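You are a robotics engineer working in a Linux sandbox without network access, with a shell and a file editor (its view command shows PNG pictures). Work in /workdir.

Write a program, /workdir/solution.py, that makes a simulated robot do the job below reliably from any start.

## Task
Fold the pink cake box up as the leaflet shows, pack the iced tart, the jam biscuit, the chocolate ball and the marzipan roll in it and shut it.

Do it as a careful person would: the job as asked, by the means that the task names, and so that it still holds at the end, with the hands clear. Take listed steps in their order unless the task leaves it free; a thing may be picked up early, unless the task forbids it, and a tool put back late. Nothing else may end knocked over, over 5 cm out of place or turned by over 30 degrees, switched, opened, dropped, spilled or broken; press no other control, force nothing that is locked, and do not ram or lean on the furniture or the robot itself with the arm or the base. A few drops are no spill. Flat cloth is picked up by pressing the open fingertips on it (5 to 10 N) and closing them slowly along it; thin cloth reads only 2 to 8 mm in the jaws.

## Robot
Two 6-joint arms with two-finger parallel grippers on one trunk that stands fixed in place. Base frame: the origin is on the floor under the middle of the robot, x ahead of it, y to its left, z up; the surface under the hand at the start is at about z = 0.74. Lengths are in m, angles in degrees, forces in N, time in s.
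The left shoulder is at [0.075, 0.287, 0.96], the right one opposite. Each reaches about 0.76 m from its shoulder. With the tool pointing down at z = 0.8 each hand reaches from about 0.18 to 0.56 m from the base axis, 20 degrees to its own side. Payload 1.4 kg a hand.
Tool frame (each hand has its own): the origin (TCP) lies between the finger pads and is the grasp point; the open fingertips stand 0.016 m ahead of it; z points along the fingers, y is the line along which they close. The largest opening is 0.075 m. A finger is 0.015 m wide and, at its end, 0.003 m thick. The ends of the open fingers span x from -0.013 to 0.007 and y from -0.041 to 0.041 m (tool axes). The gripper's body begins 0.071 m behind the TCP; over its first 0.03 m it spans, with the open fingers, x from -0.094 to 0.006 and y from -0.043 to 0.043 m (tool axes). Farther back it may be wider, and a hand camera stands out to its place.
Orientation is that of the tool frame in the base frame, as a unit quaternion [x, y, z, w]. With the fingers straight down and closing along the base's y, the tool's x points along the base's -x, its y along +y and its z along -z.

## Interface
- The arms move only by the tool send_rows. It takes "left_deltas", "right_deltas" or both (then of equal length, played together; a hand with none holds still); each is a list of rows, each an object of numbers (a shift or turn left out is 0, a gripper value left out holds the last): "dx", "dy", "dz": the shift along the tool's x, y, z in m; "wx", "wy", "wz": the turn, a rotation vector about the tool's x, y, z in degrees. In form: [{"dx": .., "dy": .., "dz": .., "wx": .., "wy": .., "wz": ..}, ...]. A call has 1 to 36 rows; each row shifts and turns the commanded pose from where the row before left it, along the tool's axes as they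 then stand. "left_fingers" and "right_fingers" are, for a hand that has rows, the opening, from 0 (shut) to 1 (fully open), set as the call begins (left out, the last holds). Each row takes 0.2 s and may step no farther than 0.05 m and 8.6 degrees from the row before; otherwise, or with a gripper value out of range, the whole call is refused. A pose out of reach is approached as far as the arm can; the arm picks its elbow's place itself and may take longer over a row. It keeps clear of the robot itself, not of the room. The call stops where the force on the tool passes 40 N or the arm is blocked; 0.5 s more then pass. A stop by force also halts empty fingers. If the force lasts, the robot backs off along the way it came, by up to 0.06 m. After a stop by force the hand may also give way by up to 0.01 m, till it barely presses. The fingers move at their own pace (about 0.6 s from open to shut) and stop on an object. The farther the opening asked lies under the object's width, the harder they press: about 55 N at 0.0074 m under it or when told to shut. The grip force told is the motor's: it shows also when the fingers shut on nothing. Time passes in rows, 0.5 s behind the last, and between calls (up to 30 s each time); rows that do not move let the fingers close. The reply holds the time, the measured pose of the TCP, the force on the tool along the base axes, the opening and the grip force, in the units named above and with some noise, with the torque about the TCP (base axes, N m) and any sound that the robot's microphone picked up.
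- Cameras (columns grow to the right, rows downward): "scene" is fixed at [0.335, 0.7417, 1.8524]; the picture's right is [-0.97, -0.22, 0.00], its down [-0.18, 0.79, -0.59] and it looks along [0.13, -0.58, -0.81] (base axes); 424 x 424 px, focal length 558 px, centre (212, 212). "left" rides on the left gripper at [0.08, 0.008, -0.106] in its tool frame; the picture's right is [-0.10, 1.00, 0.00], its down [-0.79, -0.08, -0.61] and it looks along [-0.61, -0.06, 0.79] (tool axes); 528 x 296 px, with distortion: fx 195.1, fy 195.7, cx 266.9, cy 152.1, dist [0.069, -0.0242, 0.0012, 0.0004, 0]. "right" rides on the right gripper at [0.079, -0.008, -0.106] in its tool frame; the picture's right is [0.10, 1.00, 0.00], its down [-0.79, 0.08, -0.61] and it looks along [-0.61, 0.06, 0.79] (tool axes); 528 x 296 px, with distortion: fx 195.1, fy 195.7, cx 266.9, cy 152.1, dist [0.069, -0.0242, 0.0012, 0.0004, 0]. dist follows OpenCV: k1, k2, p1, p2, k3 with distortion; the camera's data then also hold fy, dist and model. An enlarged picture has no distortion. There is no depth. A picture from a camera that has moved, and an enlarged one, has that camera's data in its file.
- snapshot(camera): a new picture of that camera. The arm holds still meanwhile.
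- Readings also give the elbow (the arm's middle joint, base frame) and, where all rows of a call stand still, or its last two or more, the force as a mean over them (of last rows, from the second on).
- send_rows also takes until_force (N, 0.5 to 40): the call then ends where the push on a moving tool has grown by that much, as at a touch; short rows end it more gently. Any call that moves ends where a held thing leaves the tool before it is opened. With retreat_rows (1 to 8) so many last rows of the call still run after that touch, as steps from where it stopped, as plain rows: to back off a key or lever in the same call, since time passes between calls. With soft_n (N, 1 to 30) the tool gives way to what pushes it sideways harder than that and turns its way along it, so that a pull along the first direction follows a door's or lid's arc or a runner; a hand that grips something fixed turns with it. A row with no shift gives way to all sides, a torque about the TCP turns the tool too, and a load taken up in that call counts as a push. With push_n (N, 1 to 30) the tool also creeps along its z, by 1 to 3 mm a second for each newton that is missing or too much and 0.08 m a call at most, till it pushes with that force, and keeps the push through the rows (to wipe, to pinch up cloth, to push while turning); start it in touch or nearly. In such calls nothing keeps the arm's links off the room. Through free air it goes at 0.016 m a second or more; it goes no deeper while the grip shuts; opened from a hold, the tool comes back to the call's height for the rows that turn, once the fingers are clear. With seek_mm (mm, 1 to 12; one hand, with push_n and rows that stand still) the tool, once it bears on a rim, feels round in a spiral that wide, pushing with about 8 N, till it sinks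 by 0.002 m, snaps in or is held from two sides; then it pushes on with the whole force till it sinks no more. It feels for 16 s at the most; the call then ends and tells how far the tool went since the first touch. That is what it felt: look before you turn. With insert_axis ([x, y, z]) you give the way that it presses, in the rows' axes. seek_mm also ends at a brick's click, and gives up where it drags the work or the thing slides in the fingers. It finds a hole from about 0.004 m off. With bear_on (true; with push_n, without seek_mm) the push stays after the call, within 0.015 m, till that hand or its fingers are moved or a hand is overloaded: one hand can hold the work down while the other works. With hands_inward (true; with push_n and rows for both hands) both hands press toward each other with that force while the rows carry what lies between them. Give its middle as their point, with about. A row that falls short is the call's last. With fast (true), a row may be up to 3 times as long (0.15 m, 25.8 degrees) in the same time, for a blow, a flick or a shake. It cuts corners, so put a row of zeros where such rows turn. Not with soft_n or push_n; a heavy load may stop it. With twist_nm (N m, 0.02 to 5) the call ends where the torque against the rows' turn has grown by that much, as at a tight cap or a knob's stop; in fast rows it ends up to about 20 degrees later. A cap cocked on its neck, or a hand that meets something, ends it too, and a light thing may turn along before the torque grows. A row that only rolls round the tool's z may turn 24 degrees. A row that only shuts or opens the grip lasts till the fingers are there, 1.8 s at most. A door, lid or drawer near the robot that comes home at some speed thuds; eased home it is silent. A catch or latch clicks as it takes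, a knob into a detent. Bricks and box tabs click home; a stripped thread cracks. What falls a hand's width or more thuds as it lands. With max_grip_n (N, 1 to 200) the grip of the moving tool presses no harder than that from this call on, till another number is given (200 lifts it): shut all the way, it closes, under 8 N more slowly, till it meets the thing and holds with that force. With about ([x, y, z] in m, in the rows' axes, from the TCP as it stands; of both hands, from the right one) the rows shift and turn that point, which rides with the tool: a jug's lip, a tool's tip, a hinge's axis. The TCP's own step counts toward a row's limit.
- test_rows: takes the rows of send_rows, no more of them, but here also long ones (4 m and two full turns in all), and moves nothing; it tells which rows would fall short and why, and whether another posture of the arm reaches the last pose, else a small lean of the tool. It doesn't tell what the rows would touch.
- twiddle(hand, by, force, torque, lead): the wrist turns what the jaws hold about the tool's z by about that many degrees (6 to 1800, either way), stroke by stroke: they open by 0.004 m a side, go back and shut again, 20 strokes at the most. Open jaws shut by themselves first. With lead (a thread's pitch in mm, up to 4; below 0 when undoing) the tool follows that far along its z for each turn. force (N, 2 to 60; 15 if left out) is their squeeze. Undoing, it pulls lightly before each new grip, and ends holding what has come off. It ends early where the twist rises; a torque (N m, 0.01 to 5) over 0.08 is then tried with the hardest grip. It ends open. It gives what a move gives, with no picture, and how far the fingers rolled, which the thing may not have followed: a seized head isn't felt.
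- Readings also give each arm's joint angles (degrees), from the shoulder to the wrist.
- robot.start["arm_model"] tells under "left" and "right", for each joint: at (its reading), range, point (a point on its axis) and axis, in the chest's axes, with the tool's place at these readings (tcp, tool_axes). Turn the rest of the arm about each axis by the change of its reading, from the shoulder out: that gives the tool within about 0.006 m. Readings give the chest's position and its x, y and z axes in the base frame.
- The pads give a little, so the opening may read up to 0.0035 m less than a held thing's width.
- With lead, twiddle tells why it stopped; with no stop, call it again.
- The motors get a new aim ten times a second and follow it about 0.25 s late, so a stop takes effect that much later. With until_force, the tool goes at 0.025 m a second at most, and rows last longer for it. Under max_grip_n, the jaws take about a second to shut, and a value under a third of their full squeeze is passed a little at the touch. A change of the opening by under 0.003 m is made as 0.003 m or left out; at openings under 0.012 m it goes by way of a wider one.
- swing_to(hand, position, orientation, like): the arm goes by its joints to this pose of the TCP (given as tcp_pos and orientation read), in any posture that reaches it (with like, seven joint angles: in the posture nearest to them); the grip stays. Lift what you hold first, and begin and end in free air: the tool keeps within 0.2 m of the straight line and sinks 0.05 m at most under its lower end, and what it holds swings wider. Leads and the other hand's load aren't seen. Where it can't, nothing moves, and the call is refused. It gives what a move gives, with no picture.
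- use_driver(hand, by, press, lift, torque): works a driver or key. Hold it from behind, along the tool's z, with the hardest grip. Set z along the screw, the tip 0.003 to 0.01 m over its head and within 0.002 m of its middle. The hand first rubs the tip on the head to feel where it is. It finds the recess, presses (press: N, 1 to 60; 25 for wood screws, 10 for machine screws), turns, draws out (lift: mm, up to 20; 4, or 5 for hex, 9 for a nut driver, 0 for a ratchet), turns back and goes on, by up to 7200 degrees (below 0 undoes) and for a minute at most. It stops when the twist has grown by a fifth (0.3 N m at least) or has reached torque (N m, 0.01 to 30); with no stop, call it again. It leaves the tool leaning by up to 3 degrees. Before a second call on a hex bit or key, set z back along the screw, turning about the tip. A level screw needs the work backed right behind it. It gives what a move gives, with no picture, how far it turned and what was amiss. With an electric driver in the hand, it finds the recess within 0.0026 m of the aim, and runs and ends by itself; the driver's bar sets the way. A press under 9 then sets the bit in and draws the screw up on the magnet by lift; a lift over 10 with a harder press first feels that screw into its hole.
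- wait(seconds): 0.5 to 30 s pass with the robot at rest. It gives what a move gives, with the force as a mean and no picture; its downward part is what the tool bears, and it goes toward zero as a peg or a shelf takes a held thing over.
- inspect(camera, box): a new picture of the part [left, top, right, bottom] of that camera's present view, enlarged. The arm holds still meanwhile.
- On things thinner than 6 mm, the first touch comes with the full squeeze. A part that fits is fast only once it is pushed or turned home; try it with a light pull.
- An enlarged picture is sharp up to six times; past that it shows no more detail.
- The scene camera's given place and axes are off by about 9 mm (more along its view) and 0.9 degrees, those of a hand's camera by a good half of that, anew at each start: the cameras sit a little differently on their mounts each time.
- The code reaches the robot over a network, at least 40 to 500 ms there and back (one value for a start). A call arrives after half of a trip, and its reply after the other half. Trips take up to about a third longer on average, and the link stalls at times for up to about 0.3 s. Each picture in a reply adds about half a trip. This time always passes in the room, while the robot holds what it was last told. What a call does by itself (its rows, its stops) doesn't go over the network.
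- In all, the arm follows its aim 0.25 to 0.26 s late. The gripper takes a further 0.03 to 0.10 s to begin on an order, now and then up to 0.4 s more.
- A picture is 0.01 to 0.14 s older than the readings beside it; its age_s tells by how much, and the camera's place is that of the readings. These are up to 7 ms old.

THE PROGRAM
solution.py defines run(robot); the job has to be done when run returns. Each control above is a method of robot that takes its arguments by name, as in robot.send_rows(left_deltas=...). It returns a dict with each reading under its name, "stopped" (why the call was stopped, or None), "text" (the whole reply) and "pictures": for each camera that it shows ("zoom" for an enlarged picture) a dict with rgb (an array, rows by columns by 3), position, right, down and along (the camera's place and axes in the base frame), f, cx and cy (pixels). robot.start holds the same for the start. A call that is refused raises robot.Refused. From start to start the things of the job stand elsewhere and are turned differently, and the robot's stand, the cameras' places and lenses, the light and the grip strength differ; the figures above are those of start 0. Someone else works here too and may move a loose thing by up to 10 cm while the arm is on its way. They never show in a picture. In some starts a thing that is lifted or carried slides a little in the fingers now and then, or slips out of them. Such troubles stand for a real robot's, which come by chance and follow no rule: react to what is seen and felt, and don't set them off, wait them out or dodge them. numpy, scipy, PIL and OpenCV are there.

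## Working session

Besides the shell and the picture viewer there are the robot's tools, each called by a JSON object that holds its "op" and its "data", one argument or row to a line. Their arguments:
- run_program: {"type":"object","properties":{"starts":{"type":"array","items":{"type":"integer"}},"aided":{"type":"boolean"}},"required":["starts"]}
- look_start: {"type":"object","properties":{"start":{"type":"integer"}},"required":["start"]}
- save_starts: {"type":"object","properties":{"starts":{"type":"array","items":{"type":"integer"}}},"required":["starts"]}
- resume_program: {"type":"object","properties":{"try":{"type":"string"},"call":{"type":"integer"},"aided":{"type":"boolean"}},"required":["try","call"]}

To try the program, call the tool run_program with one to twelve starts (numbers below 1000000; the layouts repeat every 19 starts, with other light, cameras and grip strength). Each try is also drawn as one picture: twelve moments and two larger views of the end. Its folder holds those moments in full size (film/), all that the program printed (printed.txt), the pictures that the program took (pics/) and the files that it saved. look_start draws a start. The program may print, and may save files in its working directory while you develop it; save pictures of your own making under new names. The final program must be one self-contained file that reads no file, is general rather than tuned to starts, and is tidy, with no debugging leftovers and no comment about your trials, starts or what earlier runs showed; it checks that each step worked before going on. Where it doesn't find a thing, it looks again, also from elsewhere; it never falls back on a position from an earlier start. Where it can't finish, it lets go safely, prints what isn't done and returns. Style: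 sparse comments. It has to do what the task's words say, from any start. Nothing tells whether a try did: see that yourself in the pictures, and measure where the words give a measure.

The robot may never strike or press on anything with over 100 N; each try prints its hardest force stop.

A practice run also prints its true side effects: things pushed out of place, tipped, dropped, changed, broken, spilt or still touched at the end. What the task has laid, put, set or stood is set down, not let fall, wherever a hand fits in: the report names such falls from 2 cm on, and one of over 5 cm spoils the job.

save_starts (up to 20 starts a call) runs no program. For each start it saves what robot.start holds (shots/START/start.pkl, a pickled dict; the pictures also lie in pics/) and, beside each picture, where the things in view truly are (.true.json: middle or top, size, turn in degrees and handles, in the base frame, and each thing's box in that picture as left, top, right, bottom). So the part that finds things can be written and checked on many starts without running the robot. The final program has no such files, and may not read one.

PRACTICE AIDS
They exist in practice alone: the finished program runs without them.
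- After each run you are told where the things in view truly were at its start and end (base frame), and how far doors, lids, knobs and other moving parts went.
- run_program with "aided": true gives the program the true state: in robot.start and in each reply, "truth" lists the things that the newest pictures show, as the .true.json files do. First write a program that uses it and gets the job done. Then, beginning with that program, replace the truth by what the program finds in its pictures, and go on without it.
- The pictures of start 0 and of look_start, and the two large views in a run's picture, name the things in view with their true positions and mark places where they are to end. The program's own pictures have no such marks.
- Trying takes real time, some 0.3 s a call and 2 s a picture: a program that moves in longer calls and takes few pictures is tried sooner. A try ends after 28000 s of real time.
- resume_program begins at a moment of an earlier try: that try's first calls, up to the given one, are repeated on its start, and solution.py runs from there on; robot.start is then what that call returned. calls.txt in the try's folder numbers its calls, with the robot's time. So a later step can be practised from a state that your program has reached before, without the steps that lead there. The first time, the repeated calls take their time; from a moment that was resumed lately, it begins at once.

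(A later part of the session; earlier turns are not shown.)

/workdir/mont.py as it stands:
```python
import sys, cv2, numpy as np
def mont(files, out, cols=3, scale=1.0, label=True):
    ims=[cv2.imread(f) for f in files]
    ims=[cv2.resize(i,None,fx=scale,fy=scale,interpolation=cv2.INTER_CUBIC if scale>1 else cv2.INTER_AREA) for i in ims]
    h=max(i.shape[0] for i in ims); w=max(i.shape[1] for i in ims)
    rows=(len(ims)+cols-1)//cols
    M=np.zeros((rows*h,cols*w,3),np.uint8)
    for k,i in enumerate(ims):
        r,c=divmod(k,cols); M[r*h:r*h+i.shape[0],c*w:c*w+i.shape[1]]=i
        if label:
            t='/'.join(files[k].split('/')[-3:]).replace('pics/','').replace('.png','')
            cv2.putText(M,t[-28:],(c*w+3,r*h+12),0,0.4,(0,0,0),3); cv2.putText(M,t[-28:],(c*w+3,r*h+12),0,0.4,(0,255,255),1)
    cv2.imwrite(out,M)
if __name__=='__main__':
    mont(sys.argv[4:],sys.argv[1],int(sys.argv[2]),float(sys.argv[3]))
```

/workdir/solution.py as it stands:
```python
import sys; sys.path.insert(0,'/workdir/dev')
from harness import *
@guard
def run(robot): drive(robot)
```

{"op": "run_program", "data": {
  "starts": [51040,60036,60022,60038,60024,60095],
  "aided": true
}}

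```text
start 51040: the program ran to its end; ended at 923 s after 592 calls; force stops 0; side effects: none; picture: runs/119_start51040/film.png
truly, at the start (base frame, m): pink cake box middle [0.306, 0.212, 0.741], turned -71.0 degrees; iced tart middle [0.419, -0.12, 0.756], turned -98.0 degrees; pink cake box inside top [0.309, 0.214, 0.742], turned -71.0 degrees; jam biscuit middle [0.405, -0.215, 0.756], turned -98.0 degrees; chocolate ball middle [0.3, -0.103, 0.759], turned -98.0 degrees; marzipan roll middle [0.286, -0.198, 0.756], turned -92.0 degrees; cake sheet middle [0.352, -0.159, 0.744], turned -98.0 degrees; pink cake box back wall middle [0.386, 0.24, 0.741], turned to -0.0 degrees (shut 90.0, open 0.0); pink cake box right outer wall middle [0.344, 0.102, 0.741], turned to -0.0 degrees (shut 90.0, open 0.0); pink cake box right back ear middle [0.421, 0.132, 0.741], turned to 0.0 degrees (shut 90.0, open 0.0); pink cake box right wall top middle [0.353, 0.075, 0.741], turned to 0.0 degrees (shut 90.0, open 0.0); pink cake box front wall middle [0.226, 0.185, 0.741], turned to 0.0 degrees (shut 90.0, open 0.0); pink cake box right inner wall middle [0.362, 0.049, 0.741], turned to 0.0 degrees (shut 90.0, open 0.0); pink cake box right front ear middle [0.265, 0.077, 0.741], turned to -0.0 degrees (shut 90.0, open 0.0); pink cake box lid middle [0.464, 0.267, 0.741], turned to -0.0 degrees (shut 90.0, open 0.0); pink cake box right lid wing middle [0.5, 0.172, 0.741], turned to 0.0 degrees (shut 90.0, open 0.0)
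truly, at the end (base frame, m): cake sheet middle [0.353, -0.159, 0.744], turned -98.0 degrees; pink cake box left wall top middle [0.399, 0.217, 0.793], turned to 90.2 degrees (shut 90.0, open 0.0); pink cake box left outer wall middle [0.398, 0.219, 0.767], turned to 89.5 degrees (shut 90.0, open 0.0); pink cake box lid middle [0.437, 0.137, 0.791], turned to 90.7 degrees (shut 90.0, open 0.0); pink cake box tuck flap middle [0.387, 0.113, 0.766], turned to 93.7 degrees (shut 90.0, open 0.0); pink cake box front wall middle [0.384, 0.111, 0.767], turned to 89.1 degrees (shut 90.0, open 0.0); pink cake box right wall top middle [0.475, 0.056, 0.793], turned to 88.0 degrees (shut 90.0, open 0.0); pink cake box right outer wall middle [0.476, 0.054, 0.767], turned to 89.5 degrees (shut 90.0, open 0.0); pink cake box right lid wing middle [0.471, 0.061, 0.771], turned to 88.8 degrees (shut 90.0, open 0.0)
truly, parts that move: pink cake box back wall turns from 90 (shut) to 0 (open) degrees: -0 at the start, -0.2 to 140.2 on the way, 91.5 at the end; pink cake box right outer wall turns from 90 (shut) to 0 (open) degrees: -0 at the start, -0 to 90.4 on the way, 89.5 at the end; pink cake box right back ear turns from 90 (shut) to 0 (open) degrees: 0 at the start, -5.4 to 151.5 on the way, 89.5 at the end; pink cake box right wall top turns from 90 (shut) to 0 (open) degrees: 0 at the start, -0.1 to 101.6 on the way, 88 at the end; pink cake box front wall turns from 90 (shut) to 0 (open) degrees: 0 at the start, 0 to 145.2 on the way, 89.1 at the end; pink cake box right inner wall turns from 90 (shut) to 0 (open) degrees: 0 at the start, -0.1 to 106.7 on the way, 91.2 at the end; pink cake box right front ear turns from 90 (shut) to 0 (open) degrees: -0 at the start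, -9.1 to 147.2 on the way, 89.5 at the end; pink cake box lid turns from 90 (shut) to 0 (open) degrees: -0 at the start, -76.5 to 90.7 on the way, 90.7 at the end

start 60036: the program ran to its end; ended at 1542 s after 748 calls; force stops 0; side effects: none; picture: runs/119_start60036/film.png
truly, at the start (base frame, m): pink cake box middle [0.35, 0.167, 0.741], turned -110.0 degrees; iced tart middle [0.341, -0.169, 0.756], turned -36.0 degrees; pink cake box inside top [0.354, 0.166, 0.742], turned -110.0 degrees; jam biscuit middle [0.419, -0.226, 0.756], turned -36.0 degrees; chocolate ball middle [0.271, -0.266, 0.759], turned -36.0 degrees; marzipan roll middle [0.348, -0.323, 0.756], turned -30.0 degrees; pink cake box right front ear middle [0.234, 0.087, 0.741], turned to -0.0 degrees (shut 90.0, open 0.0); pink cake box right outer wall middle [0.311, 0.057, 0.741], turned to -0.0 degrees (shut 90.0, open 0.0); pink cake box right wall top middle [0.302, 0.03, 0.741], turned to 0.0 degrees (shut 90.0, open 0.0); pink cake box right inner wall middle [0.292, 0.004, 0.741], turned to 0.0 degrees (shut 90.0, open 0.0); cake sheet middle [0.345, -0.246, 0.744], turned -36.0 degrees; pink cake box front wall middle [0.271, 0.195, 0.741], turned to 0.0 degrees (shut 90.0, open 0.0); pink cake box right back ear middle [0.39, 0.032, 0.741], turned to 0.0 degrees (shut 90.0, open 0.0); pink cake box back wall middle [0.43, 0.139, 0.741], turned to -0.0 degrees (shut 90.0, open 0.0); pink cake box right lid wing middle [0.477, 0.014, 0.741], turned to 0.0 degrees (shut 90.0, open 0.0); pink cake box left front ear middle [0.311, 0.302, 0.741], turned to -0.0 degrees (shut 90.0, open 0.0)
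truly, at the end (base frame, m): pink cake box middle [0.331, 0.165, 0.741], turned -40.0 degrees; iced tart middle [0.514, 0.125, 0.752], turned -136.0 degrees; pink cake box inside top [0.333, 0.168, 0.742], turned -40.0 degrees; jam biscuit middle [0.419, -0.226, 0.756], turned -36.0 degrees; chocolate ball middle [0.271, -0.266, 0.759], turned -36.0 degrees; marzipan roll middle [0.348, -0.323, 0.756], turned -30.0 degrees; pink cake box left lid wing middle [0.316, 0.306, 0.838], turned to 6.2 degrees (shut 90.0, open 0.0); pink cake box tuck flap middle [0.429, 0.283, 0.893], turned to 0.2 degrees (shut 90.0, open 0.0); cake sheet middle [0.345, -0.246, 0.744], turned -36.0 degrees; pink cake box lid middle [0.394, 0.241, 0.835], turned to -43.4 degrees (shut 90.0, open 0.0); pink cake box left wall top middle [0.263, 0.222, 0.793], turned to 88.8 degrees (shut 90.0, open 0.0); pink cake box left outer wall middle [0.261, 0.224, 0.767], turned to 89.5 degrees (shut 90.0, open 0.0); pink cake box left inner wall middle [0.264, 0.221, 0.768], turned to 91.5 degrees (shut 90.0, open 0.0); pink cake box back wall middle [0.368, 0.21, 0.767], turned to 89.8 degrees (shut 90.0, open 0.0); pink cake box right lid wing middle [0.473, 0.177, 0.836], turned to -1.5 degrees (shut 90.0, open 0.0); pink cake box front wall middle [0.293, 0.12, 0.767], turned to 89.4 degrees (shut 90.0, open 0.0)
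truly, parts that move: pink cake box right front ear turns from 90 (shut) to 0 (open) degrees: -0 at the start, -8.1 to 146.7 on the way, 89.5 at the end; pink cake box right outer wall turns from 90 (shut) to 0 (open) degrees: -0 at the start, -0 to 90.3 on the way, 89.5 at the end; pink cake box right wall top turns from 90 (shut) to 0 (open) degrees: 0 at the start, 0 to 100.4 on the way, 88.6 at the end; pink cake box right inner wall turns from 90 (shut) to 0 (open) degrees: 0 at the start, 0 to 106.6 on the way, 91.6 at the end; pink cake box front wall turns from 90 (shut) to 0 (open) degrees: 0 at the start, 0 to 144.7 on the way, 89.4 at the end; pink cake box right back ear turns from 90 (shut) to 0 (open) degrees: 0 at the start, -6.3 to 150.8 on the way, 89.5 at the end; pink cake box back wall turns from 90 (shut) to 0 (open) degrees: -0 at the start, -0.1 to 140.7 on the way, 89.8 at the end; pink cake box right lid wing turns from 90 (shut) to 0 (open) degrees: 0 at the start, -2.5 to 0.6 on the way, -1.5 at the end
Once more, as the iced tart does not get into the box.
Once more, as the iced tart does not get into the box.
FAILED in pack

start 60022: the program ran to its end; ended at 958 s after 601 calls; force stops 0; side effects: none; picture: runs/119_start60022/film.png
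truly, at the start (base frame, m): pink cake box middle [0.386, 0.184, 0.741], turned -56.0 degrees; iced tart middle [0.561, -0.219, 0.756], turned 177.0 degrees; pink cake box inside top [0.389, 0.186, 0.742], turned -56.0 degrees; jam biscuit middle [0.465, -0.213, 0.756], turned 177.0 degrees; chocolate ball middle [0.568, -0.099, 0.759], turned 177.0 degrees; marzipan roll middle [0.472, -0.093, 0.756], turned -177.0 degrees; pink cake box front wall middle [0.316, 0.138, 0.741], turned to 0.0 degrees (shut 90.0, open 0.0); pink cake box right front ear middle [0.38, 0.043, 0.741], turned to -0.0 degrees (shut 90.0, open 0.0); pink cake box left front ear middle [0.254, 0.233, 0.741], turned to -0.0 degrees (shut 90.0, open 0.0); pink cake box right outer wall middle [0.451, 0.087, 0.741], turned to -0.0 degrees (shut 90.0, open 0.0); pink cake box left outer wall middle [0.321, 0.282, 0.741], turned to -0.0 degrees (shut 90.0, open 0.0); cake sheet middle [0.516, -0.156, 0.744], turned 177.0 degrees; pink cake box right wall top middle [0.466, 0.063, 0.741], turned to 0.0 degrees (shut 90.0, open 0.0); pink cake box back wall middle [0.456, 0.231, 0.741], turned to -0.0 degrees (shut 90.0, open 0.0); pink cake box left wall top middle [0.306, 0.305, 0.741], turned to 0.0 degrees (shut 90.0, open 0.0); pink cake box right inner wall middle [0.482, 0.04, 0.741], turned to 0.0 degrees (shut 90.0, open 0.0)
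truly, at the end (base frame, m): pink cake box left wall top middle [0.388, 0.207, 0.793], turned to 89.4 degrees (shut 90.0, open 0.0); pink cake box left outer wall middle [0.387, 0.209, 0.767], turned to 89.5 degrees (shut 90.0, open 0.0); cake sheet middle [0.517, -0.156, 0.744], turned 177.0 degrees; pink cake box lid middle [0.43, 0.128, 0.791], turned to 90.6 degrees (shut 90.0, open 0.0); pink cake box tuck flap middle [0.38, 0.102, 0.766], turned to 89.7 degrees (shut 90.0, open 0.0); pink cake box front wall middle [0.378, 0.101, 0.767], turned to 89.0 degrees (shut 90.0, open 0.0); pink cake box right wall top middle [0.472, 0.05, 0.793], turned to 87.6 degrees (shut 90.0, open 0.0); pink cake box right outer wall middle [0.473, 0.048, 0.767], turned to 89.5 degrees (shut 90.0, open 0.0); pink cake box right lid wing middle [0.468, 0.055, 0.772], turned to 91.6 degrees (shut 90.0, open 0.0); pink cake box right inner wall middle [0.471, 0.053, 0.768], turned to 91.6 degrees (shut 90.0, open 0.0)
truly, parts that move: pink cake box front wall turns from 90 (shut) to 0 (open) degrees: 0 at the start, 0 to 145.9 on the way, 89 at the end; pink cake box right front ear turns from 90 (shut) to 0 (open) degrees: -0 at the start, -10.6 to 149.7 on the way, 89.5 at the end; pink cake box left front ear turns from 90 (shut) to 0 (open) degrees: -0 at the start, -10.6 to 148.6 on the way, 89.5 at the end; pink cake box right outer wall turns from 90 (shut) to 0 (open) degrees: -0 at the start, -0 to 90.5 on the way, 89.5 at the end; pink cake box left outer wall turns from 90 (shut) to 0 (open) degrees: -0 at the start, -0 to 90.5 on the way, 89.5 at the end; pink cake box right wall top turns from 90 (shut) to 0 (open) degrees: 0 at the start, -0.3 to 103.1 on the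 way, 87.6 at the end; pink cake box back wall turns from 90 (shut) to 0 (open) degrees: -0 at the start, -0.1 to 141.3 on the way, 91.4 at the end; pink cake box left wall top turns from 90 (shut) to 0 (open) degrees: 0 at the start, 0 to 100.6 on the way, 89.4 at the end

start 60038: the program ran to its end; ended at 1031 s after 590 calls; force stops 0; side effects: none; picture: runs/119_start60038/film.png
truly, at the start (base frame, m): pink cake box middle [0.336, 0.229, 0.741], turned -94.0 degrees; iced tart middle [0.392, -0.104, 0.756], turned -33.0 degrees; pink cake box inside top [0.34, 0.228, 0.742], turned -94.0 degrees; jam biscuit middle [0.472, -0.156, 0.756], turned -33.0 degrees; chocolate ball middle [0.327, -0.205, 0.759], turned -33.0 degrees; marzipan roll middle [0.408, -0.257, 0.756], turned -27.0 degrees; cake sheet middle [0.4, -0.181, 0.744], turned -33.0 degrees; pink cake box right outer wall middle [0.327, 0.112, 0.741], turned to -0.0 degrees (shut 90.0, open 0.0); pink cake box right wall top middle [0.325, 0.084, 0.741], turned to 0.0 degrees (shut 90.0, open 0.0); pink cake box right front ear middle [0.245, 0.121, 0.741], turned to -0.0 degrees (shut 90.0, open 0.0); pink cake box right inner wall middle [0.323, 0.056, 0.741], turned to 0.0 degrees (shut 90.0, open 0.0); pink cake box right back ear middle [0.41, 0.109, 0.741], turned to 0.0 degrees (shut 90.0, open 0.0); pink cake box front wall middle [0.252, 0.235, 0.741], turned to 0.0 degrees (shut 90.0, open 0.0); pink cake box back wall middle [0.421, 0.222, 0.741], turned to -0.0 degrees (shut 90.0, open 0.0); pink cake box right lid wing middle [0.498, 0.114, 0.741], turned to 0.0 degrees (shut 90.0, open 0.0); pink cake box left outer wall middle [0.345, 0.345,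 0.741], turned to -0.0 degrees (shut 90.0, open 0.0)
truly, at the end (base frame, m): cake sheet middle [0.4, -0.181, 0.744], turned -33.0 degrees; pink cake box left wall top middle [0.388, 0.219, 0.793], turned to 90.6 degrees (shut 90.0, open 0.0); pink cake box left outer wall middle [0.387, 0.221, 0.767], turned to 89.5 degrees (shut 90.0, open 0.0); pink cake box left inner wall middle [0.39, 0.216, 0.767], turned to 88.6 degrees (shut 90.0, open 0.0); pink cake box left lid wing middle [0.389, 0.212, 0.772], turned to 88.8 degrees (shut 90.0, open 0.0); pink cake box lid middle [0.428, 0.139, 0.791], turned to 90.6 degrees (shut 90.0, open 0.0); pink cake box tuck flap middle [0.378, 0.114, 0.766], turned to 90.9 degrees (shut 90.0, open 0.0); pink cake box front wall middle [0.375, 0.113, 0.767], turned to 89.0 degrees (shut 90.0, open 0.0); pink cake box right wall top middle [0.468, 0.06, 0.793], turned to 93.7 degrees (shut 90.0, open 0.0); pink cake box right outer wall middle [0.469, 0.058, 0.767], turned to 89.5 degrees (shut 90.0, open 0.0)
truly, parts that move: pink cake box right outer wall turns from 90 (shut) to 0 (open) degrees: -0 at the start, -0.1 to 90.5 on the way, 89.5 at the end; pink cake box right wall top turns from 90 (shut) to 0 (open) degrees: 0 at the start, -0.5 to 103.6 on the way, 93.7 at the end; pink cake box right front ear turns from 90 (shut) to 0 (open) degrees: -0 at the start, -9.8 to 151.8 on the way, 89.5 at the end; pink cake box right inner wall turns from 90 (shut) to 0 (open) degrees: 0 at the start, -0.4 to 108.5 on the way, 85.5 at the end; pink cake box right back ear turns from 90 (shut) to 0 (open) degrees: 0 at the start, -5.2 to 147.4 on the way, 89.5 at the end; pink cake box front wall turns from 90 (shut)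 to 0 (open) degrees: 0 at the start, 0 to 145.5 on the way, 89 at the end; pink cake box back wall turns from 90 (shut) to 0 (open) degrees: -0 at the start, -0.2 to 140.1 on the way, 91.5 at the end; pink cake box right lid wing turns from 90 (shut) to 0 (open) degrees: 0 at the start, 0 to 154.7 on the way, 91.4 at the end

start 60024: the program ran to its end; ended at 1073 s after 602 calls; force stops 1, the hardest at 40 N; side effects: none; picture: runs/119_start60024/film.png
truly, at the start (base frame, m): pink cake box middle [0.323, 0.16, 0.741], turned -58.0 degrees; iced tart middle [0.476, -0.259, 0.756], turned 148.0 degrees; pink cake box inside top [0.326, 0.162, 0.742], turned -58.0 degrees; jam biscuit middle [0.394, -0.209, 0.756], turned 148.0 degrees; chocolate ball middle [0.539, -0.158, 0.759], turned 148.0 degrees; marzipan roll middle [0.458, -0.107, 0.756], turned 154.0 degrees; pink cake box front wall middle [0.251, 0.116, 0.741], turned to 0.0 degrees (shut 90.0, open 0.0); pink cake box right outer wall middle [0.384, 0.061, 0.741], turned to -0.0 degrees (shut 90.0, open 0.0); pink cake box right front ear middle [0.312, 0.02, 0.741], turned to -0.0 degrees (shut 90.0, open 0.0); pink cake box right wall top middle [0.399, 0.036, 0.741], turned to 0.0 degrees (shut 90.0, open 0.0); pink cake box back wall middle [0.395, 0.205, 0.741], turned to -0.0 degrees (shut 90.0, open 0.0); pink cake box right inner wall middle [0.414, 0.013, 0.741], turned to 0.0 degrees (shut 90.0, open 0.0); pink cake box right back ear middle [0.453, 0.107, 0.741], turned to 0.0 degrees (shut 90.0, open 0.0); pink cake box left outer wall middle [0.261, 0.26, 0.741], turned to -0.0 degrees (shut 90.0, open 0.0); pink cake box left front ear middle [0.192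, 0.214, 0.741], turned to -0.0 degrees (shut 90.0, open 0.0); pink cake box left wall top middle [0.247, 0.284, 0.741], turned to 0.0 degrees (shut 90.0, open 0.0)
truly, at the end (base frame, m): cake sheet middle [0.467, -0.183, 0.744], turned 148.0 degrees; pink cake box left wall top middle [0.362, 0.211, 0.793], turned to 90.5 degrees (shut 90.0, open 0.0); pink cake box left outer wall middle [0.361, 0.213, 0.767], turned to 89.5 degrees (shut 90.0, open 0.0); pink cake box lid middle [0.404, 0.133, 0.791], turned to 90.9 degrees (shut 90.0, open 0.0); pink cake box tuck flap middle [0.357, 0.108, 0.766], turned to 98.4 degrees (shut 90.0, open 0.0); pink cake box front wall middle [0.352, 0.105, 0.767], turned to 89.2 degrees (shut 90.0, open 0.0); pink cake box right wall top middle [0.446, 0.055, 0.793], turned to 89.4 degrees (shut 90.0, open 0.0); pink cake box right outer wall middle [0.447, 0.053, 0.767], turned to 89.5 degrees (shut 90.0, open 0.0); pink cake box right lid wing middle [0.442, 0.059, 0.771], turned to 87.9 degrees (shut 90.0, open 0.0); pink cake box right inner wall middle [0.445, 0.057, 0.768], turned to 90.7 degrees (shut 90.0, open 0.0)
truly, parts that move: pink cake box front wall turns from 90 (shut) to 0 (open) degrees: 0 at the start, 0 to 145.1 on the way, 89.2 at the end; pink cake box right outer wall turns from 90 (shut) to 0 (open) degrees: -0 at the start, -0 to 90.5 on the way, 89.5 at the end; pink cake box right front ear turns from 90 (shut) to 0 (open) degrees: -0 at the start, -9.1 to 144.8 on the way, 89.5 at the end; pink cake box right wall top turns from 90 (shut) to 0 (open) degrees: 0 at the start, -0.5 to 99.3 on the way, 89.4 at the end; pink cake box back wall turns from 90 (shut) to 0 (open) degrees: -0 at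 the start, -0.2 to 143.4 on the way, 91.5 at the end; pink cake box right inner wall turns from 90 (shut) to 0 (open) degrees: 0 at the start, -0.4 to 106.7 on the way, 90.7 at the end; pink cake box right back ear turns from 90 (shut) to 0 (open) degrees: 0 at the start, -11.8 to 147.6 on the way, 89.5 at the end; pink cake box left outer wall turns from 90 (shut) to 0 (open) degrees: -0 at the start, -0 to 90.5 on the way, 89.5 at the end

start 60095: the program ran to its end; ended at 965 s after 629 calls; force stops 0; side effects: none; picture: runs/119_start60095/film.png
truly, at the start (base frame, m): pink cake box middle [0.336, 0.229, 0.741], turned -94.0 degrees; iced tart middle [0.392, -0.104, 0.756], turned -33.0 degrees; pink cake box inside top [0.34, 0.228, 0.742], turned -94.0 degrees; jam biscuit middle [0.472, -0.156, 0.756], turned -33.0 degrees; chocolate ball middle [0.327, -0.205, 0.759], turned -33.0 degrees; marzipan roll middle [0.408, -0.257, 0.756], turned -27.0 degrees; cake sheet middle [0.4, -0.181, 0.744], turned -33.0 degrees; pink cake box right outer wall middle [0.327, 0.112, 0.741], turned to -0.0 degrees (shut 90.0, open 0.0); pink cake box right wall top middle [0.325, 0.084, 0.741], turned to 0.0 degrees (shut 90.0, open 0.0); pink cake box right inner wall middle [0.323, 0.056, 0.741], turned to 0.0 degrees (shut 90.0, open 0.0); pink cake box right front ear middle [0.245, 0.121, 0.741], turned to -0.0 degrees (shut 90.0, open 0.0); pink cake box right back ear middle [0.41, 0.109, 0.741], turned to 0.0 degrees (shut 90.0, open 0.0); pink cake box front wall middle [0.252, 0.235, 0.741], turned to 0.0 degrees (shut 90.0, open 0.0); pink cake box back wall middle [0.421, 0.222, 0.741], turned to -0.0 degrees (shut 90.0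, open 0.0); pink cake box right lid wing middle [0.498, 0.114, 0.741], turned to 0.0 degrees (shut 90.0, open 0.0); pink cake box lid middle [0.504, 0.216, 0.741], turned to 0.0 degrees (shut 90.0, open 0.0)
truly, at the end (base frame, m): cake sheet middle [0.4, -0.181, 0.744], turned -33.0 degrees; pink cake box left wall top middle [0.382, 0.228, 0.793], turned to 91.1 degrees (shut 90.0, open 0.0); pink cake box left outer wall middle [0.381, 0.23, 0.767], turned to 89.5 degrees (shut 90.0, open 0.0); pink cake box left lid wing middle [0.384, 0.222, 0.771], turned to 88.8 degrees (shut 90.0, open 0.0); pink cake box lid middle [0.422, 0.148, 0.791], turned to 90.7 degrees (shut 90.0, open 0.0); pink cake box back wall middle [0.474, 0.174, 0.767], turned to 91.5 degrees (shut 90.0, open 0.0); pink cake box tuck flap middle [0.374, 0.124, 0.766], turned to 95.0 degrees (shut 90.0, open 0.0); pink cake box front wall middle [0.37, 0.122, 0.767], turned to 89.1 degrees (shut 90.0, open 0.0); pink cake box right wall top middle [0.462, 0.069, 0.793], turned to 88.7 degrees (shut 90.0, open 0.0)
truly, parts that move: pink cake box right outer wall turns from 90 (shut) to 0 (open) degrees: -0 at the start, -0 to 90.5 on the way, 89.5 at the end; pink cake box right wall top turns from 90 (shut) to 0 (open) degrees: 0 at the start, -0.7 to 103.8 on the way, 88.7 at the end; pink cake box right inner wall turns from 90 (shut) to 0 (open) degrees: 0 at the start, -0.5 to 106.3 on the way, 90.5 at the end; pink cake box right front ear turns from 90 (shut) to 0 (open) degrees: -0 at the start, -8.8 to 152.7 on the way, 89.5 at the end; pink cake box right back ear turns from 90 (shut) to 0 (open) degrees: 0 at the start, -9.2 to 148.1 on the way, 89.5 at the end; pink cake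 box front wall turns from 90 (shut) to 0 (open) degrees: 0 at the start, 0 to 145 on the way, 89.1 at the end; pink cake box back wall turns from 90 (shut) to 0 (open) degrees: -0 at the start, -0.2 to 142.1 on the way, 91.5 at the end; pink cake box right lid wing turns from 90 (shut) to 0 (open) degrees: 0 at the start, 0 to 144.6 on the way, 88.8 at the end
```

```bash
cd /workdir && cp bak/solution_113.py solution.py; sed -n '/ck fold_left_side/,$p' runs/119_start60036/log.txt | cut -c1-230 | head -70
```

```text
== ck fold_left_side call 376 t 711.5
  look#379 l ok=True shift 5 n307 sp0.015 bare0.01 su7 0.8s lw=6(15)
  look#386 l ok=True shift 2 n304 sp0.000 bare0.00 su3 0.1s lw=6(25)
386 727s set l [-32.1  89.3 114.3] f [-0.  0.  0.] w74.6/0 | lid=-42(-42) lw=6(25) | [337 144  40]  [334 142  39]
389 734s iced tart plan [12. 28. 90. 39.] | lid=-42(-42) lw=6(25) | [337 144  40]  [334 142  39]
391 744s saw 0.78 [-1.5  0.8  0. ] None | lw=6(25) | [337 144  40]  [334 142  39]
393 745s saw 0.76 [-0.8  0.8  0. ] None | lw=6(25) | [337 144  40]  [334 142  39]
395 750s touch -3.8 | lw=6(25) | [337 144  40]  [334 142  39]
396 752s before [-2.6 -2.8 -5.6] | lw=6(25) | [337 144  40]  [334 142  39]
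397 756s offset 4.4 2.6 -6.1 | lw=6(25) | [337 144  40]  [334 142  39]
398 756s grip [6.4 0.  3.5] 2.2 N r [-191.  -238.2   10.1] f [ 0.1 -0.2 -1. ] w47.6/2 | lw=6(25) | [337 144  40]  [334 142  39]
  look#401 r ok=True shift 7 n106 sp0.000 bare0.01 su4 0.0s lw=6(25)
  # 402 ['stopped in row 7 (right hand): the held thing left the tool; the commanded pose is now the measured one'] 'stopped in row 7 (right hand): the held thing left the tool
406 770s iced tart plan [ 12.  32. 110.  29.] | lid=-42(-42) lw=6(25) | [336 146  41]  [335 144  39]
408 777s saw 0.73 [  3.  -11.9   0. ] None | lid=-42(-42) lw=6(25) | [336 146  41]  [335 144  39]
410 779s saw 0.74 [ 1.5 -4.5  0. ] None | lid=-42(-42) lw=6(25) | [336 146  41]  [335 144  39]
412 785s touch -3.8 | lid=-42(-42) lw=6(25) | [336 146  41]  [335 144  39]
413 788s before [-2.3 -2.9 -8.7] | lid=-42(-41) lw=6(25) | [336 146  41]  [335 144  39]
  # 414 ['stopped in row 7 (right hand): the held thing left the tool; the commanded pose is now the measured one'] 'stopped in row 7 (right hand): the held thing left the tool
414 792s offset 5.6 5.9 -11.9 | lid=-42(-41) lw=6(25) | [336 146  41]  [335 144  39]
415 792s grip [9.8 0.2 7.8] 0.0 N r [  21.9 -147.5   11.9] f [-0.2 -0.3 -0.6] w43.4/0 | lid=-42(-41) lw=6(25) | [336 146  41]  [335 144  39]
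418 800s iced tart plan [ 11.  36. 110.  29.] | lid=-42(-41) lw=6(25) | [336 146  41]  [335 144  39]
420 807s saw 0.69 [ 5.9 -2.2  0. ] None | lid=-42(-41) lw=6(25) | [336 146  41]  [335 144  39]
422 809s saw 0.73 [ 2.3 -5.2  0. ] None | lid=-42(-41) lw=6(25) | [336 146  41]  [335 144  39]
424 815s touch -0.8 | lid=-42(-41) lw=6(25) | [336 146  41]  [335 144  39]
425 818s before [-3.2 -2.4 -9.4] | lid=-42(-41) lw=6(25) | [336 146  41]  [335 144  39]
426 822s offset 2.7 5.6 -10.8 | lid=-42(-41) lw=6(25) | [336 146  41]  [335 144  39]
427 822s grip [8.6 0.1 7.2] 0.0 N r [  32.8 -142.4   10.8] f [ 0.2  0.5 -1.3] w41.6/0 | lid=-42(-41) lw=6(25) | [336 146  41]  [335 144  39]
430 828s iced tart plan [ 11.  40. 100.  19.] | lid=-42(-41) lw=6(25) | [336 146  41]  [335 144  39]
432 833s saw 0.67 [-0.7 -9.   0. ] None | lid=-42(-41) lw=6(25) | [336 146  41]  [335 144  39]
434 835s saw 0.71 [ 2.2 -6.7  0. ] None | lid=-42(-41) lw=6(25) | [336 146  41]  [335 144  39]
436 841s touch -0.2 | lid=-42(-41) lw=6(25) | [336 146  41]  [335 144  39]
437 844s before [-1.4 -2.3 -8.1] | lid=-42(-41) lw=6(25) | [336 146  41]  [335 144  39]
438 848s offset 3.1 4.2 -10.2 | lid=-42(-41) lw=6(25) | [336 146  41]  [335 144  39]
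439 848s grip [9.  0.1 5.8] 0.1 N r [  37.8 -143.7   10.2] f [ 0.2  0.3 -0.9] w43.7/0 | lid=-42(-41) lw=6(25) | [336 146  41]  [335 144  39]
444 859s iced tart plan [ 11.  44. 100.  19.] | lid=-42(-41) lw=6(25) | [336 146  41]  [335 144  39]
446 864s saw 0.66 [  2.2 -12.8   0. ] None | lid=-42(-41) lw=6(25) | [336 146  41]  [335 144  39]
448 865s saw 0.70 [ 0.7 -5.9  0. ] None | lid=-42(-41) lw=6(25) | [336 146  41]  [335 144  39]
450 871s touch -0.1 | lid=-42(-41) lw=6(25) | [336 146  41]  [335 144  39]
451 874s before [-2.7 -1.2 -7.1] | lid=-42(-41) lw=6(25) | [336 146  41]  [335 144  39]
452 879s offset 1.4 4.5 -10.3 | lid=-42(-41) lw=6(25) | [336 146  41]  [335 144  39]
453 879s grip [8.1 0.1 6.4] 0.1 N r [  43.5 -147.3   10.3] f [ 0.9  0.8 -1.4] w42.6/0 | lid=-42(-41) lw=6(25) | [336 146  41]  [335 144  39]
460 893s iced tart plan [ 11.  44. 100.  19.] | lid=-42(-41) lw=6(25) | [336 146  41]  [335 144  39]
462 900s saw 0.65 [ 5.2 -8.9  0. ] None | lid=-42(-41) lw=6(25) | [336 146  41]  [335 144  39]
464 902s saw 0.69 [ 1.5 -6.   0. ] None | lid=-42(-41) lw=6(25) | [336 146  41]  [335 144  39]
466 908s touch -0.1 | lid=-42(-41) lw=6(25) | [336 146  41]  [335 144  39]
467 912s before [-0.6 -3.9 -9. ] | lid=-42(-41) lw=6(25) | [336 146  41]  [335 144  39]
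468 916s offset 3.4 2.9 -8.9 | lid=-42(-41) lw=6(25) | [336 146  41]  [335 144  39]
469 916s grip [8.7 0.1 4. ] 0.0 N r [  48.2 -144.3    8.9] f [-0.7 -0.2 -0.2] w42.6/0 | lid=-42(-41) lw=6(25) | [336 146  41]  [335 144  39]
472 921s iced tart plan [ 11.  44. 100.  19.] | lid=-42(-41) lw=6(25) | [336 146  41]  [335 144  39]
474 926s saw 0.59 [  0.7 -10.5   0. ] None | lid=-42(-41) lw=6(25) | [336 146  41]  [335 144  39]
476 928s saw 0.69 [ 2.2 -9.   0. ] None | lid=-42(-41) lw=6(25) | [336 146  41]  [335 144  39]
478 934s touch -0.3 | lid=-42(-41) lw=6(25) | [336 146  41]  [335 144  39]
479 938s before [-3.3 -3.8 -9.8] | lid=-42(-41) lw=6(25) | [336 146  41]  [335 144  39]
480 942s offset 2.8 3.1 -8.3 | lid=-42(-41) lw=6(25) | [336 146  41]  [335 144  39]
481 942s grip [7.8 0.  4. ] 0.1 N r [  54.5 -145.6    8.3] f [ 0.3  0.1 -0.8] w42.6/0 | lid=-42(-41) lw=6(25) | [336 146  41]  [335 144  39]
486 953s iced tart plan [ 11.  44. 100.  19.] | lid=-42(-41) lw=6(25) | [336 146  41]  [335 144  39]
488 958s saw 0.65 [  0.7 -12.7   0. ] None | lid=-42(-41) lw=6(25) | [336 146  41]  [335 144  39]
490 960s saw 0.70 [ 1.5 -5.2  0. ] None | lid=-42(-41) lw=6(25) | [336 146  41]  [335 144  39]
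492 966s touch 0.3 | lid=-42(-41) lw=6(25) | [336 146  41]  [335 144  39]
493 969s before [-3.7 -3.1 -9.8] | lid=-42(-41) lw=6(25) | [336 146  41]  [335 144  39]
494 974s offset 2.9 4.2 -10.5 | lid=-42(-41) lw=6(25) | [336 146  41]  [335 144  39]
495 974s grip [9.4 0.1 5.4] 0.1 N r [  61.  -146.2   10.5] f [ 0.7  0.2 -1.6] w42.6/0 | lid=-42(-41) lw=6(25) | [336 146  41]  [335 144  39]
RETRY 496 Failure('the iced tart does not get into the box') ['pack', 'pack_cake']
505 988s found l [ 34.2  15.4 208.9] f [ 0. -0.  0.] w74.6/0 | lid=-42(-44) lw=6(22) | [336 146  41]  [334 144  39]
510 1007s iced tart plan [ 11.  44. 100.  19.] | lid=-42(-44) lw=6(22) | [336 146  41]  [334 144  39]
512 1013s saw 0.63 [ -3.  -11.2   0. ] None | lid=-42(-44) lw=6(22) | [336 146  41]  [334 144  39]
514 1015s saw 0.71 [ 2.3 -9.   0. ] None | lid=-42(-44) lw=6(22) | [336 146  41]  [334 144  39]
516 1021s touch 0.2 | lid=-42(-44) lw=6(22) | [336 146  41]  [334 144  39]
517 1025s before [ -5.3  -3.  -13.7] | lid=-42(-44) lw=6(22) | [336 146  41]  [334 144  39]
```

View /workdir/runs/119_start60036/film.png

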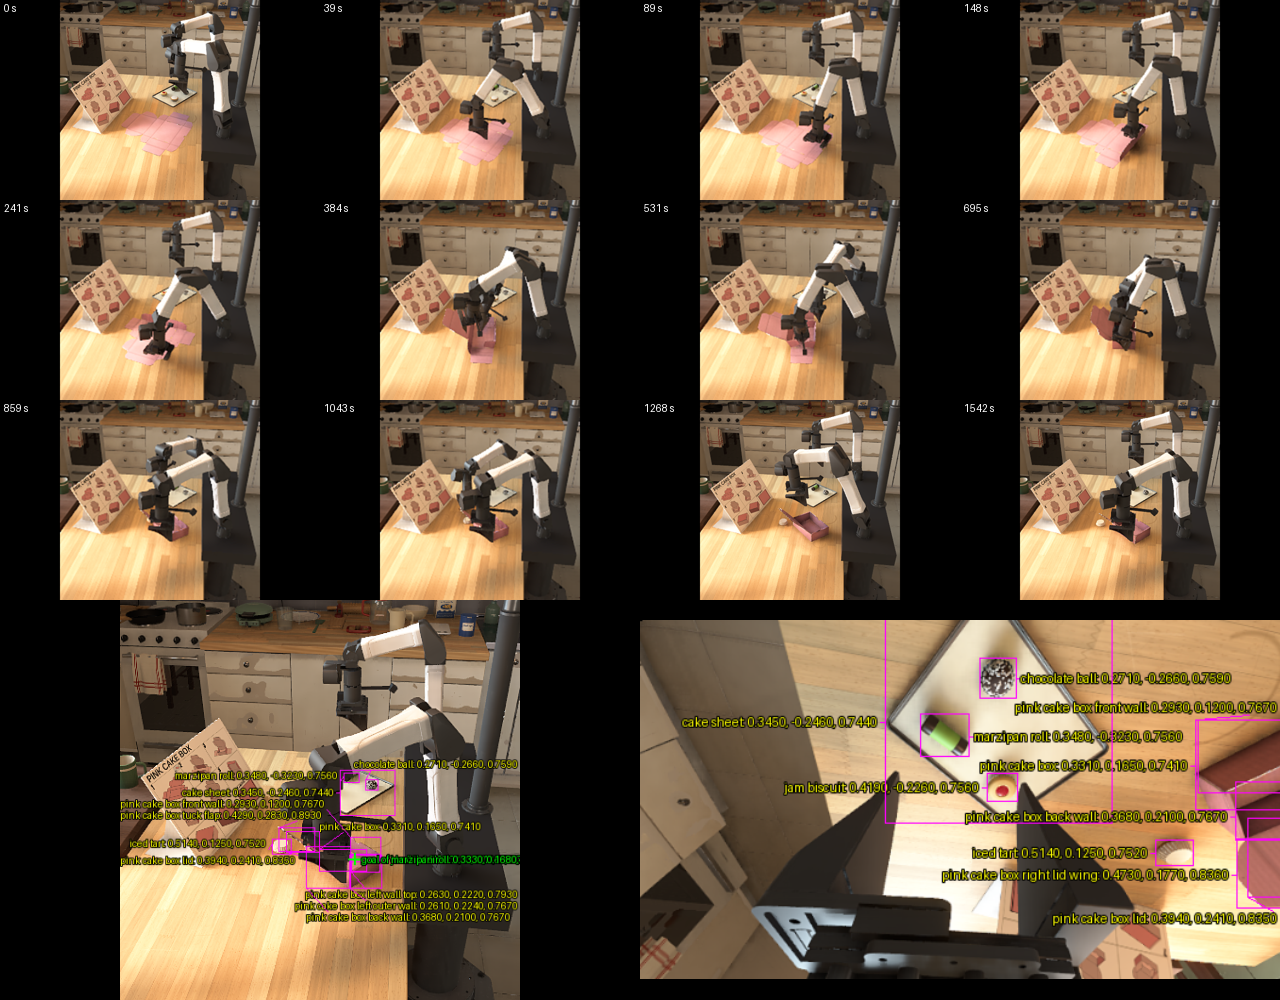

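```bash
cd /workdir && ls runs/119_start60036/pics | sed -n '1,400p' | awk -F_ '{print $1"_"$2}' | grep png | tr '\n' ' ' | cut -c1-1500; echo; sed -n '398,416p' runs/119_start60036/calls.txt | cut -c1-260; grep -h "offset\|grip \[" runs/112_*/log.txt | grep -A1 offset | cut -c1-90 | awk 'NR%8<3' | head -30
```

```text
000_left.png 000_right.png 000_scene.png 003_scene.png 004_left.png 005_left.png 008_left.png 020_scene.png 021_left.png 022_left.png 025_left.png 036_scene.png 037_left.png 038_left.png 041_left.png 044_left.png 050_left.png 055_left.png 057_left.png 059_left.png 066_left.png 071_left.png 073_left.png 076_left.png 082_left.png 087_left.png 089_left.png 091_left.png 097_left.png 102_left.png 105_left.png 108_left.png 110_left.png 114_left.png 117_left.png 123_left.png 126_left.png 129_left.png 131_left.png 135_left.png 137_left.png 143_left.png 145_left.png 148_left.png 154_left.png 158_left.png 160_left.png 162_left.png 168_left.png 173_left.png 175_right.png 182_left.png 185_left.png 187_left.png 191_left.png 194_left.png 196_left.png 202_left.png 206_left.png 214_left.png 218_right.png 220_right.png 226_left.png 230_left.png 232_left.png 234_left.png 239_left.png 241_left.png 244_left.png 246_left.png 248_left.png 253_left.png 257_left.png 264_right.png 267_right.png 269_right.png 271_right.png 276_right.png 278_right.png 281_right.png 283_right.png 285_right.png 290_right.png 292_right.png 294_right.png 296_right.png 298_right.png 301_right.png 305_right.png 307_right.png 309_right.png 311_right.png 314_right.png 319_right.png 323_left.png 327_left.png 330_left.png 333_right.png 335_right.png 338_right.png 341_right.png 345_right.png 347_left.png 350_right.png 354_right.png 358_right.png 361_right.png 365_left.png 367_left.png 369_left.png 372_left.png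 375_left.png 378_le

398 756.6 s snapshot
399 758.2 s send_rows
400 761.2 s send_rows
401 761.5 s snapshot
402 764.3 s send_rows
403 766.3 s send_rows
404 767.5 s send_rows
405 770.4 s send_rows
406 770.7 s snapshot
407 777.2 s send_rows
408 777.6 s snapshot
409 779.2 s send_rows
410 779.5 s snapshot
411 781.8 s send_rows
412 784.9 s send_rows
413 787.7 s send_rows
414 791.7 s send_rows
415 792.0 s snapshot
416 793.4 s send_rows
382 614s offset 2.0 -1.9 -4.4 | lid=-43(-44) tuck=0(2) lt=92(89) lw=8(14) | [336 148  40] 
383 614s grip [ 3.8 -0.   3. ] 2.1 N r [-196.3 -417.4    8.4] f [-0.1 -0.1  0.1] w47.5/2 |
454 722s grip [ 6.2 -0.   5.2] 5.7 N r [ -54.  -362.6   11. ] f [ 0.8 -0.3 -1.7] w21.3/6 |
394 653s offset 1.1 4.1 -6.7 | lw=8(16) rt=96(89) ri=84(89) | [354 135  38]  [335 143  38]
395 653s grip [4.1 0.  5.4] 2.3 N r [-223.6 -243.9   10.7] f [ 0.8  0.4 -3. ] w47.3/2 | lw
467 779s grip [ 0.9 -0.   3.9] 5.8 N r [-261.1 -394.6    8. ] f [ 0.1 -0.1 -1.1] w21.3/6 |
384 774s offset 1.6 3.1 -5.4 | lid=-43(-44) lw=8(16) | [341 136  37]  [335 142  38]
385 774s grip [ 4. -0.  4.] 2.1 N r [-177.9 -292.5    9.4] f [ 0.6 -0.  -1.7] w47.6/2 | li
454 899s grip [1.5 0.  4.2] 5.5 N r [-337.2 -299.3    8. ] f [-0.1  0.1 -0. ] w20.6/6 | li
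404 666s offset 3.9 -0.4 -6.6 | lid=-44(-46) lw=6(23) | [344 140  39]  [336 142  38]
405 666s grip [ 6.6 -0.   3.9] 2.3 N r [-143.9 -399.2   10.6] f [-0.1  0.1 -0.5] w46.7/2 |
476 773s grip [5.9 0.1 6.1] 3.6 N r [ -61.7 -260.6   11.5] f [ 0.5  0.  -2. ] w21.9/4 | lw
354 573s offset 1.8 -2.0 -3.9 | lw=42(46) | [340 136  35]  [336 142  38]
355 573s grip [ 3.5 -0.   2.6] 1.5 N r [-113.5 -369.2    7.9] f [-0.3  0.1  0.4] w47.6/2 |
424 672s grip [ 4.  -0.   3.5] 2.4 N r [-239.1 -287.9    8.5] f [ 0.1 -0.5 -1.8] w22.8/2 |
381 671s offset 2.1 -0.3 -25.3 | lw=8(21) | [344 140  38]  [335 141  38]
382 671s grip [19.2  0.  16.6] 0.3 N r [-276.1 -127.6   29.3] f [ 0.  -0.3  0.4] w43.7/0 |
438 768s grip [6.2 0.  5. ] 2.3 N r [-186.3 -190.9   10.9] f [ 0.3  0.1 -2.6] w41.7/2 | lw
460 804s offset 0.9 -1.7 -4.2 | lid=-44(-44) lw=8(11) | [344 140  38]  [336 141  38]
461 804s grip [-0.6  0.   4.3] 4.0 N r [-343.3 -227.6    8.2] f [-0.1 -0.3  0.2] w34.8/4 |
402 666s grip [5.3 0.  1.9] 1.7 N r [-119.2 -480.6    8.2] f [-0.2  0.4  0.5] w47.5/2 | li
424 701s offset 4.1 2.5 -2.0 | lid=-45(-44) lw=47(51) | [339 150  39]  [337 146  38]
425 701s grip [4.4 0.  0.5] 2.6 N r [-213.4 -432.7    6. ] f [-0.4  0.3  1.2] w41.8/3 | li
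391 649s grip [ 5.3 -0.   1.4] 1.9 N r [ -71.1 -368.     7.7] f [-0.5  0.4  0.9] w47.7/2 |
413 680s offset 3.7 1.4 -5.5 | lw=48(52) | [343 131  36]  [335 141  38]
414 680s grip [5.4 0.  3.9] 1.9 N r [-121.3 -278.9    9.5] f [ 0.2  0.2 -1. ] w41.2/2 | lw
400 640s grip [ 4.1 -0.   3.6] 2.5 N r [ -83.7 -325.9    9.1] f [-0.7  0.7  0.6] w47.6/2 |
422 672s offset 4.4 -0.3 -8.0 | lid=-42(-42) lw=48(52) | [346 137  37]  [336 144  39]
423 672s grip [6.5 0.  6. ] 2.8 N r [ -78.1 -420.2   12. ] f [ 0.4 -0.1 -1.5] w40.6/3 | li
396 826s grip [4.6 0.1 5.8] 1.7 N r [ -93.9 -176.    11.3] f [-0.1  0.1 -1.2] w47.4/2 | lw
```

```bash
cd /workdir && P=runs/119_start60036/pics; python3 mont.py m.png 3 0.9 $P/393_right.png $P/398_right.png $P/401_right.png $P/406_right.png $P/408_right.png $P/410_right.png $P/415_right.png $P/422_right.png $P/427_right.png; ls $P | grep -E "^(39|40|41|42)" | grep png | tr '\n' ' '
```

```text
390_left.png 393_left.png 396_left.png 400_left.png 403_left.png 405_left.png 407_left.png 411_left.png 419_left.png 427_left.png [ WARN:0@0.007] global loadsave.cpp:275 findDecoder imread_('runs/119_start60036/pics/393_right.png'): can't open/read file: check file path/integrity
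[ WARN:0@0.007] global loadsave.cpp:275 findDecoder imread_('runs/119_start60036/pics/398_right.png'): can't open/read file: check file path/integrity
[ WARN:0@0.007] global loadsave.cpp:275 findDecoder imread_('runs/119_start60036/pics/401_right.png'): can't open/read file: check file path/integrity
[ WARN:0@0.007] global loadsave.cpp:275 findDecoder imread_('runs/119_start60036/pics/406_right.png'): can't open/read file: check file path/integrity
[ WARN:0@0.007] global loadsave.cpp:275 findDecoder imread_('runs/119_start60036/pics/408_right.png'): can't open/read file: check file path/integrity
[ WARN:0@0.007] global loadsave.cpp:275 findDecoder imread_('runs/119_start60036/pics/410_right.png'): can't open/read file: check file path/integrity
[ WARN:0@0.007] global loadsave.cpp:275 findDecoder imread_('runs/119_start60036/pics/415_right.png'): can't open/read file: check file path/integrity
[ WARN:0@0.007] global loadsave.cpp:275 findDecoder imread_('runs/119_start60036/pics/422_right.png'): can't open/read file: check file path/integrity
[ WARN:0@0.007] global loadsave.cpp:275 findDecoder imread_('runs/119_start60036/pics/427_right.png'): can't open/read file: check file path/integrity
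Traceback (most recent call last):
  File "/workdir/mont.py", line 15, in <module>
    mont(sys.argv[4:],sys.argv[1],int(sys.argv[2]),float(sys.argv[3]))
    ~~~~^^^^^^^^^^^^^^^^^^^^^^^^^^^^^^^^^^^^^^^^^^^^^^^^^^^^^^^^^^^^^^
  File "/workdir/mont.py", line 4, in mont
    ims=[cv2.resize(i,None,fx=scale,fy=scale,interpolation=cv2.INTER_CUBIC if scale>1 else cv2.INTER_AREA) for i in ims]
         ~~~~~~~~~~^^^^^^^^^^^^^^^^^^^^^^^^^^^^^^^^^^^^^^^^^^^^^^^^^^^^^^^^^^^^^^^^^^^^^^^^^^^^^^^^^^^^^^^
cv2.error: OpenCV(4.12.0) /io/opencv/modules/imgproc/src/resize.cpp:4208: error: (-215:Assertion failed) !ssize.empty() in function 'resize'
```

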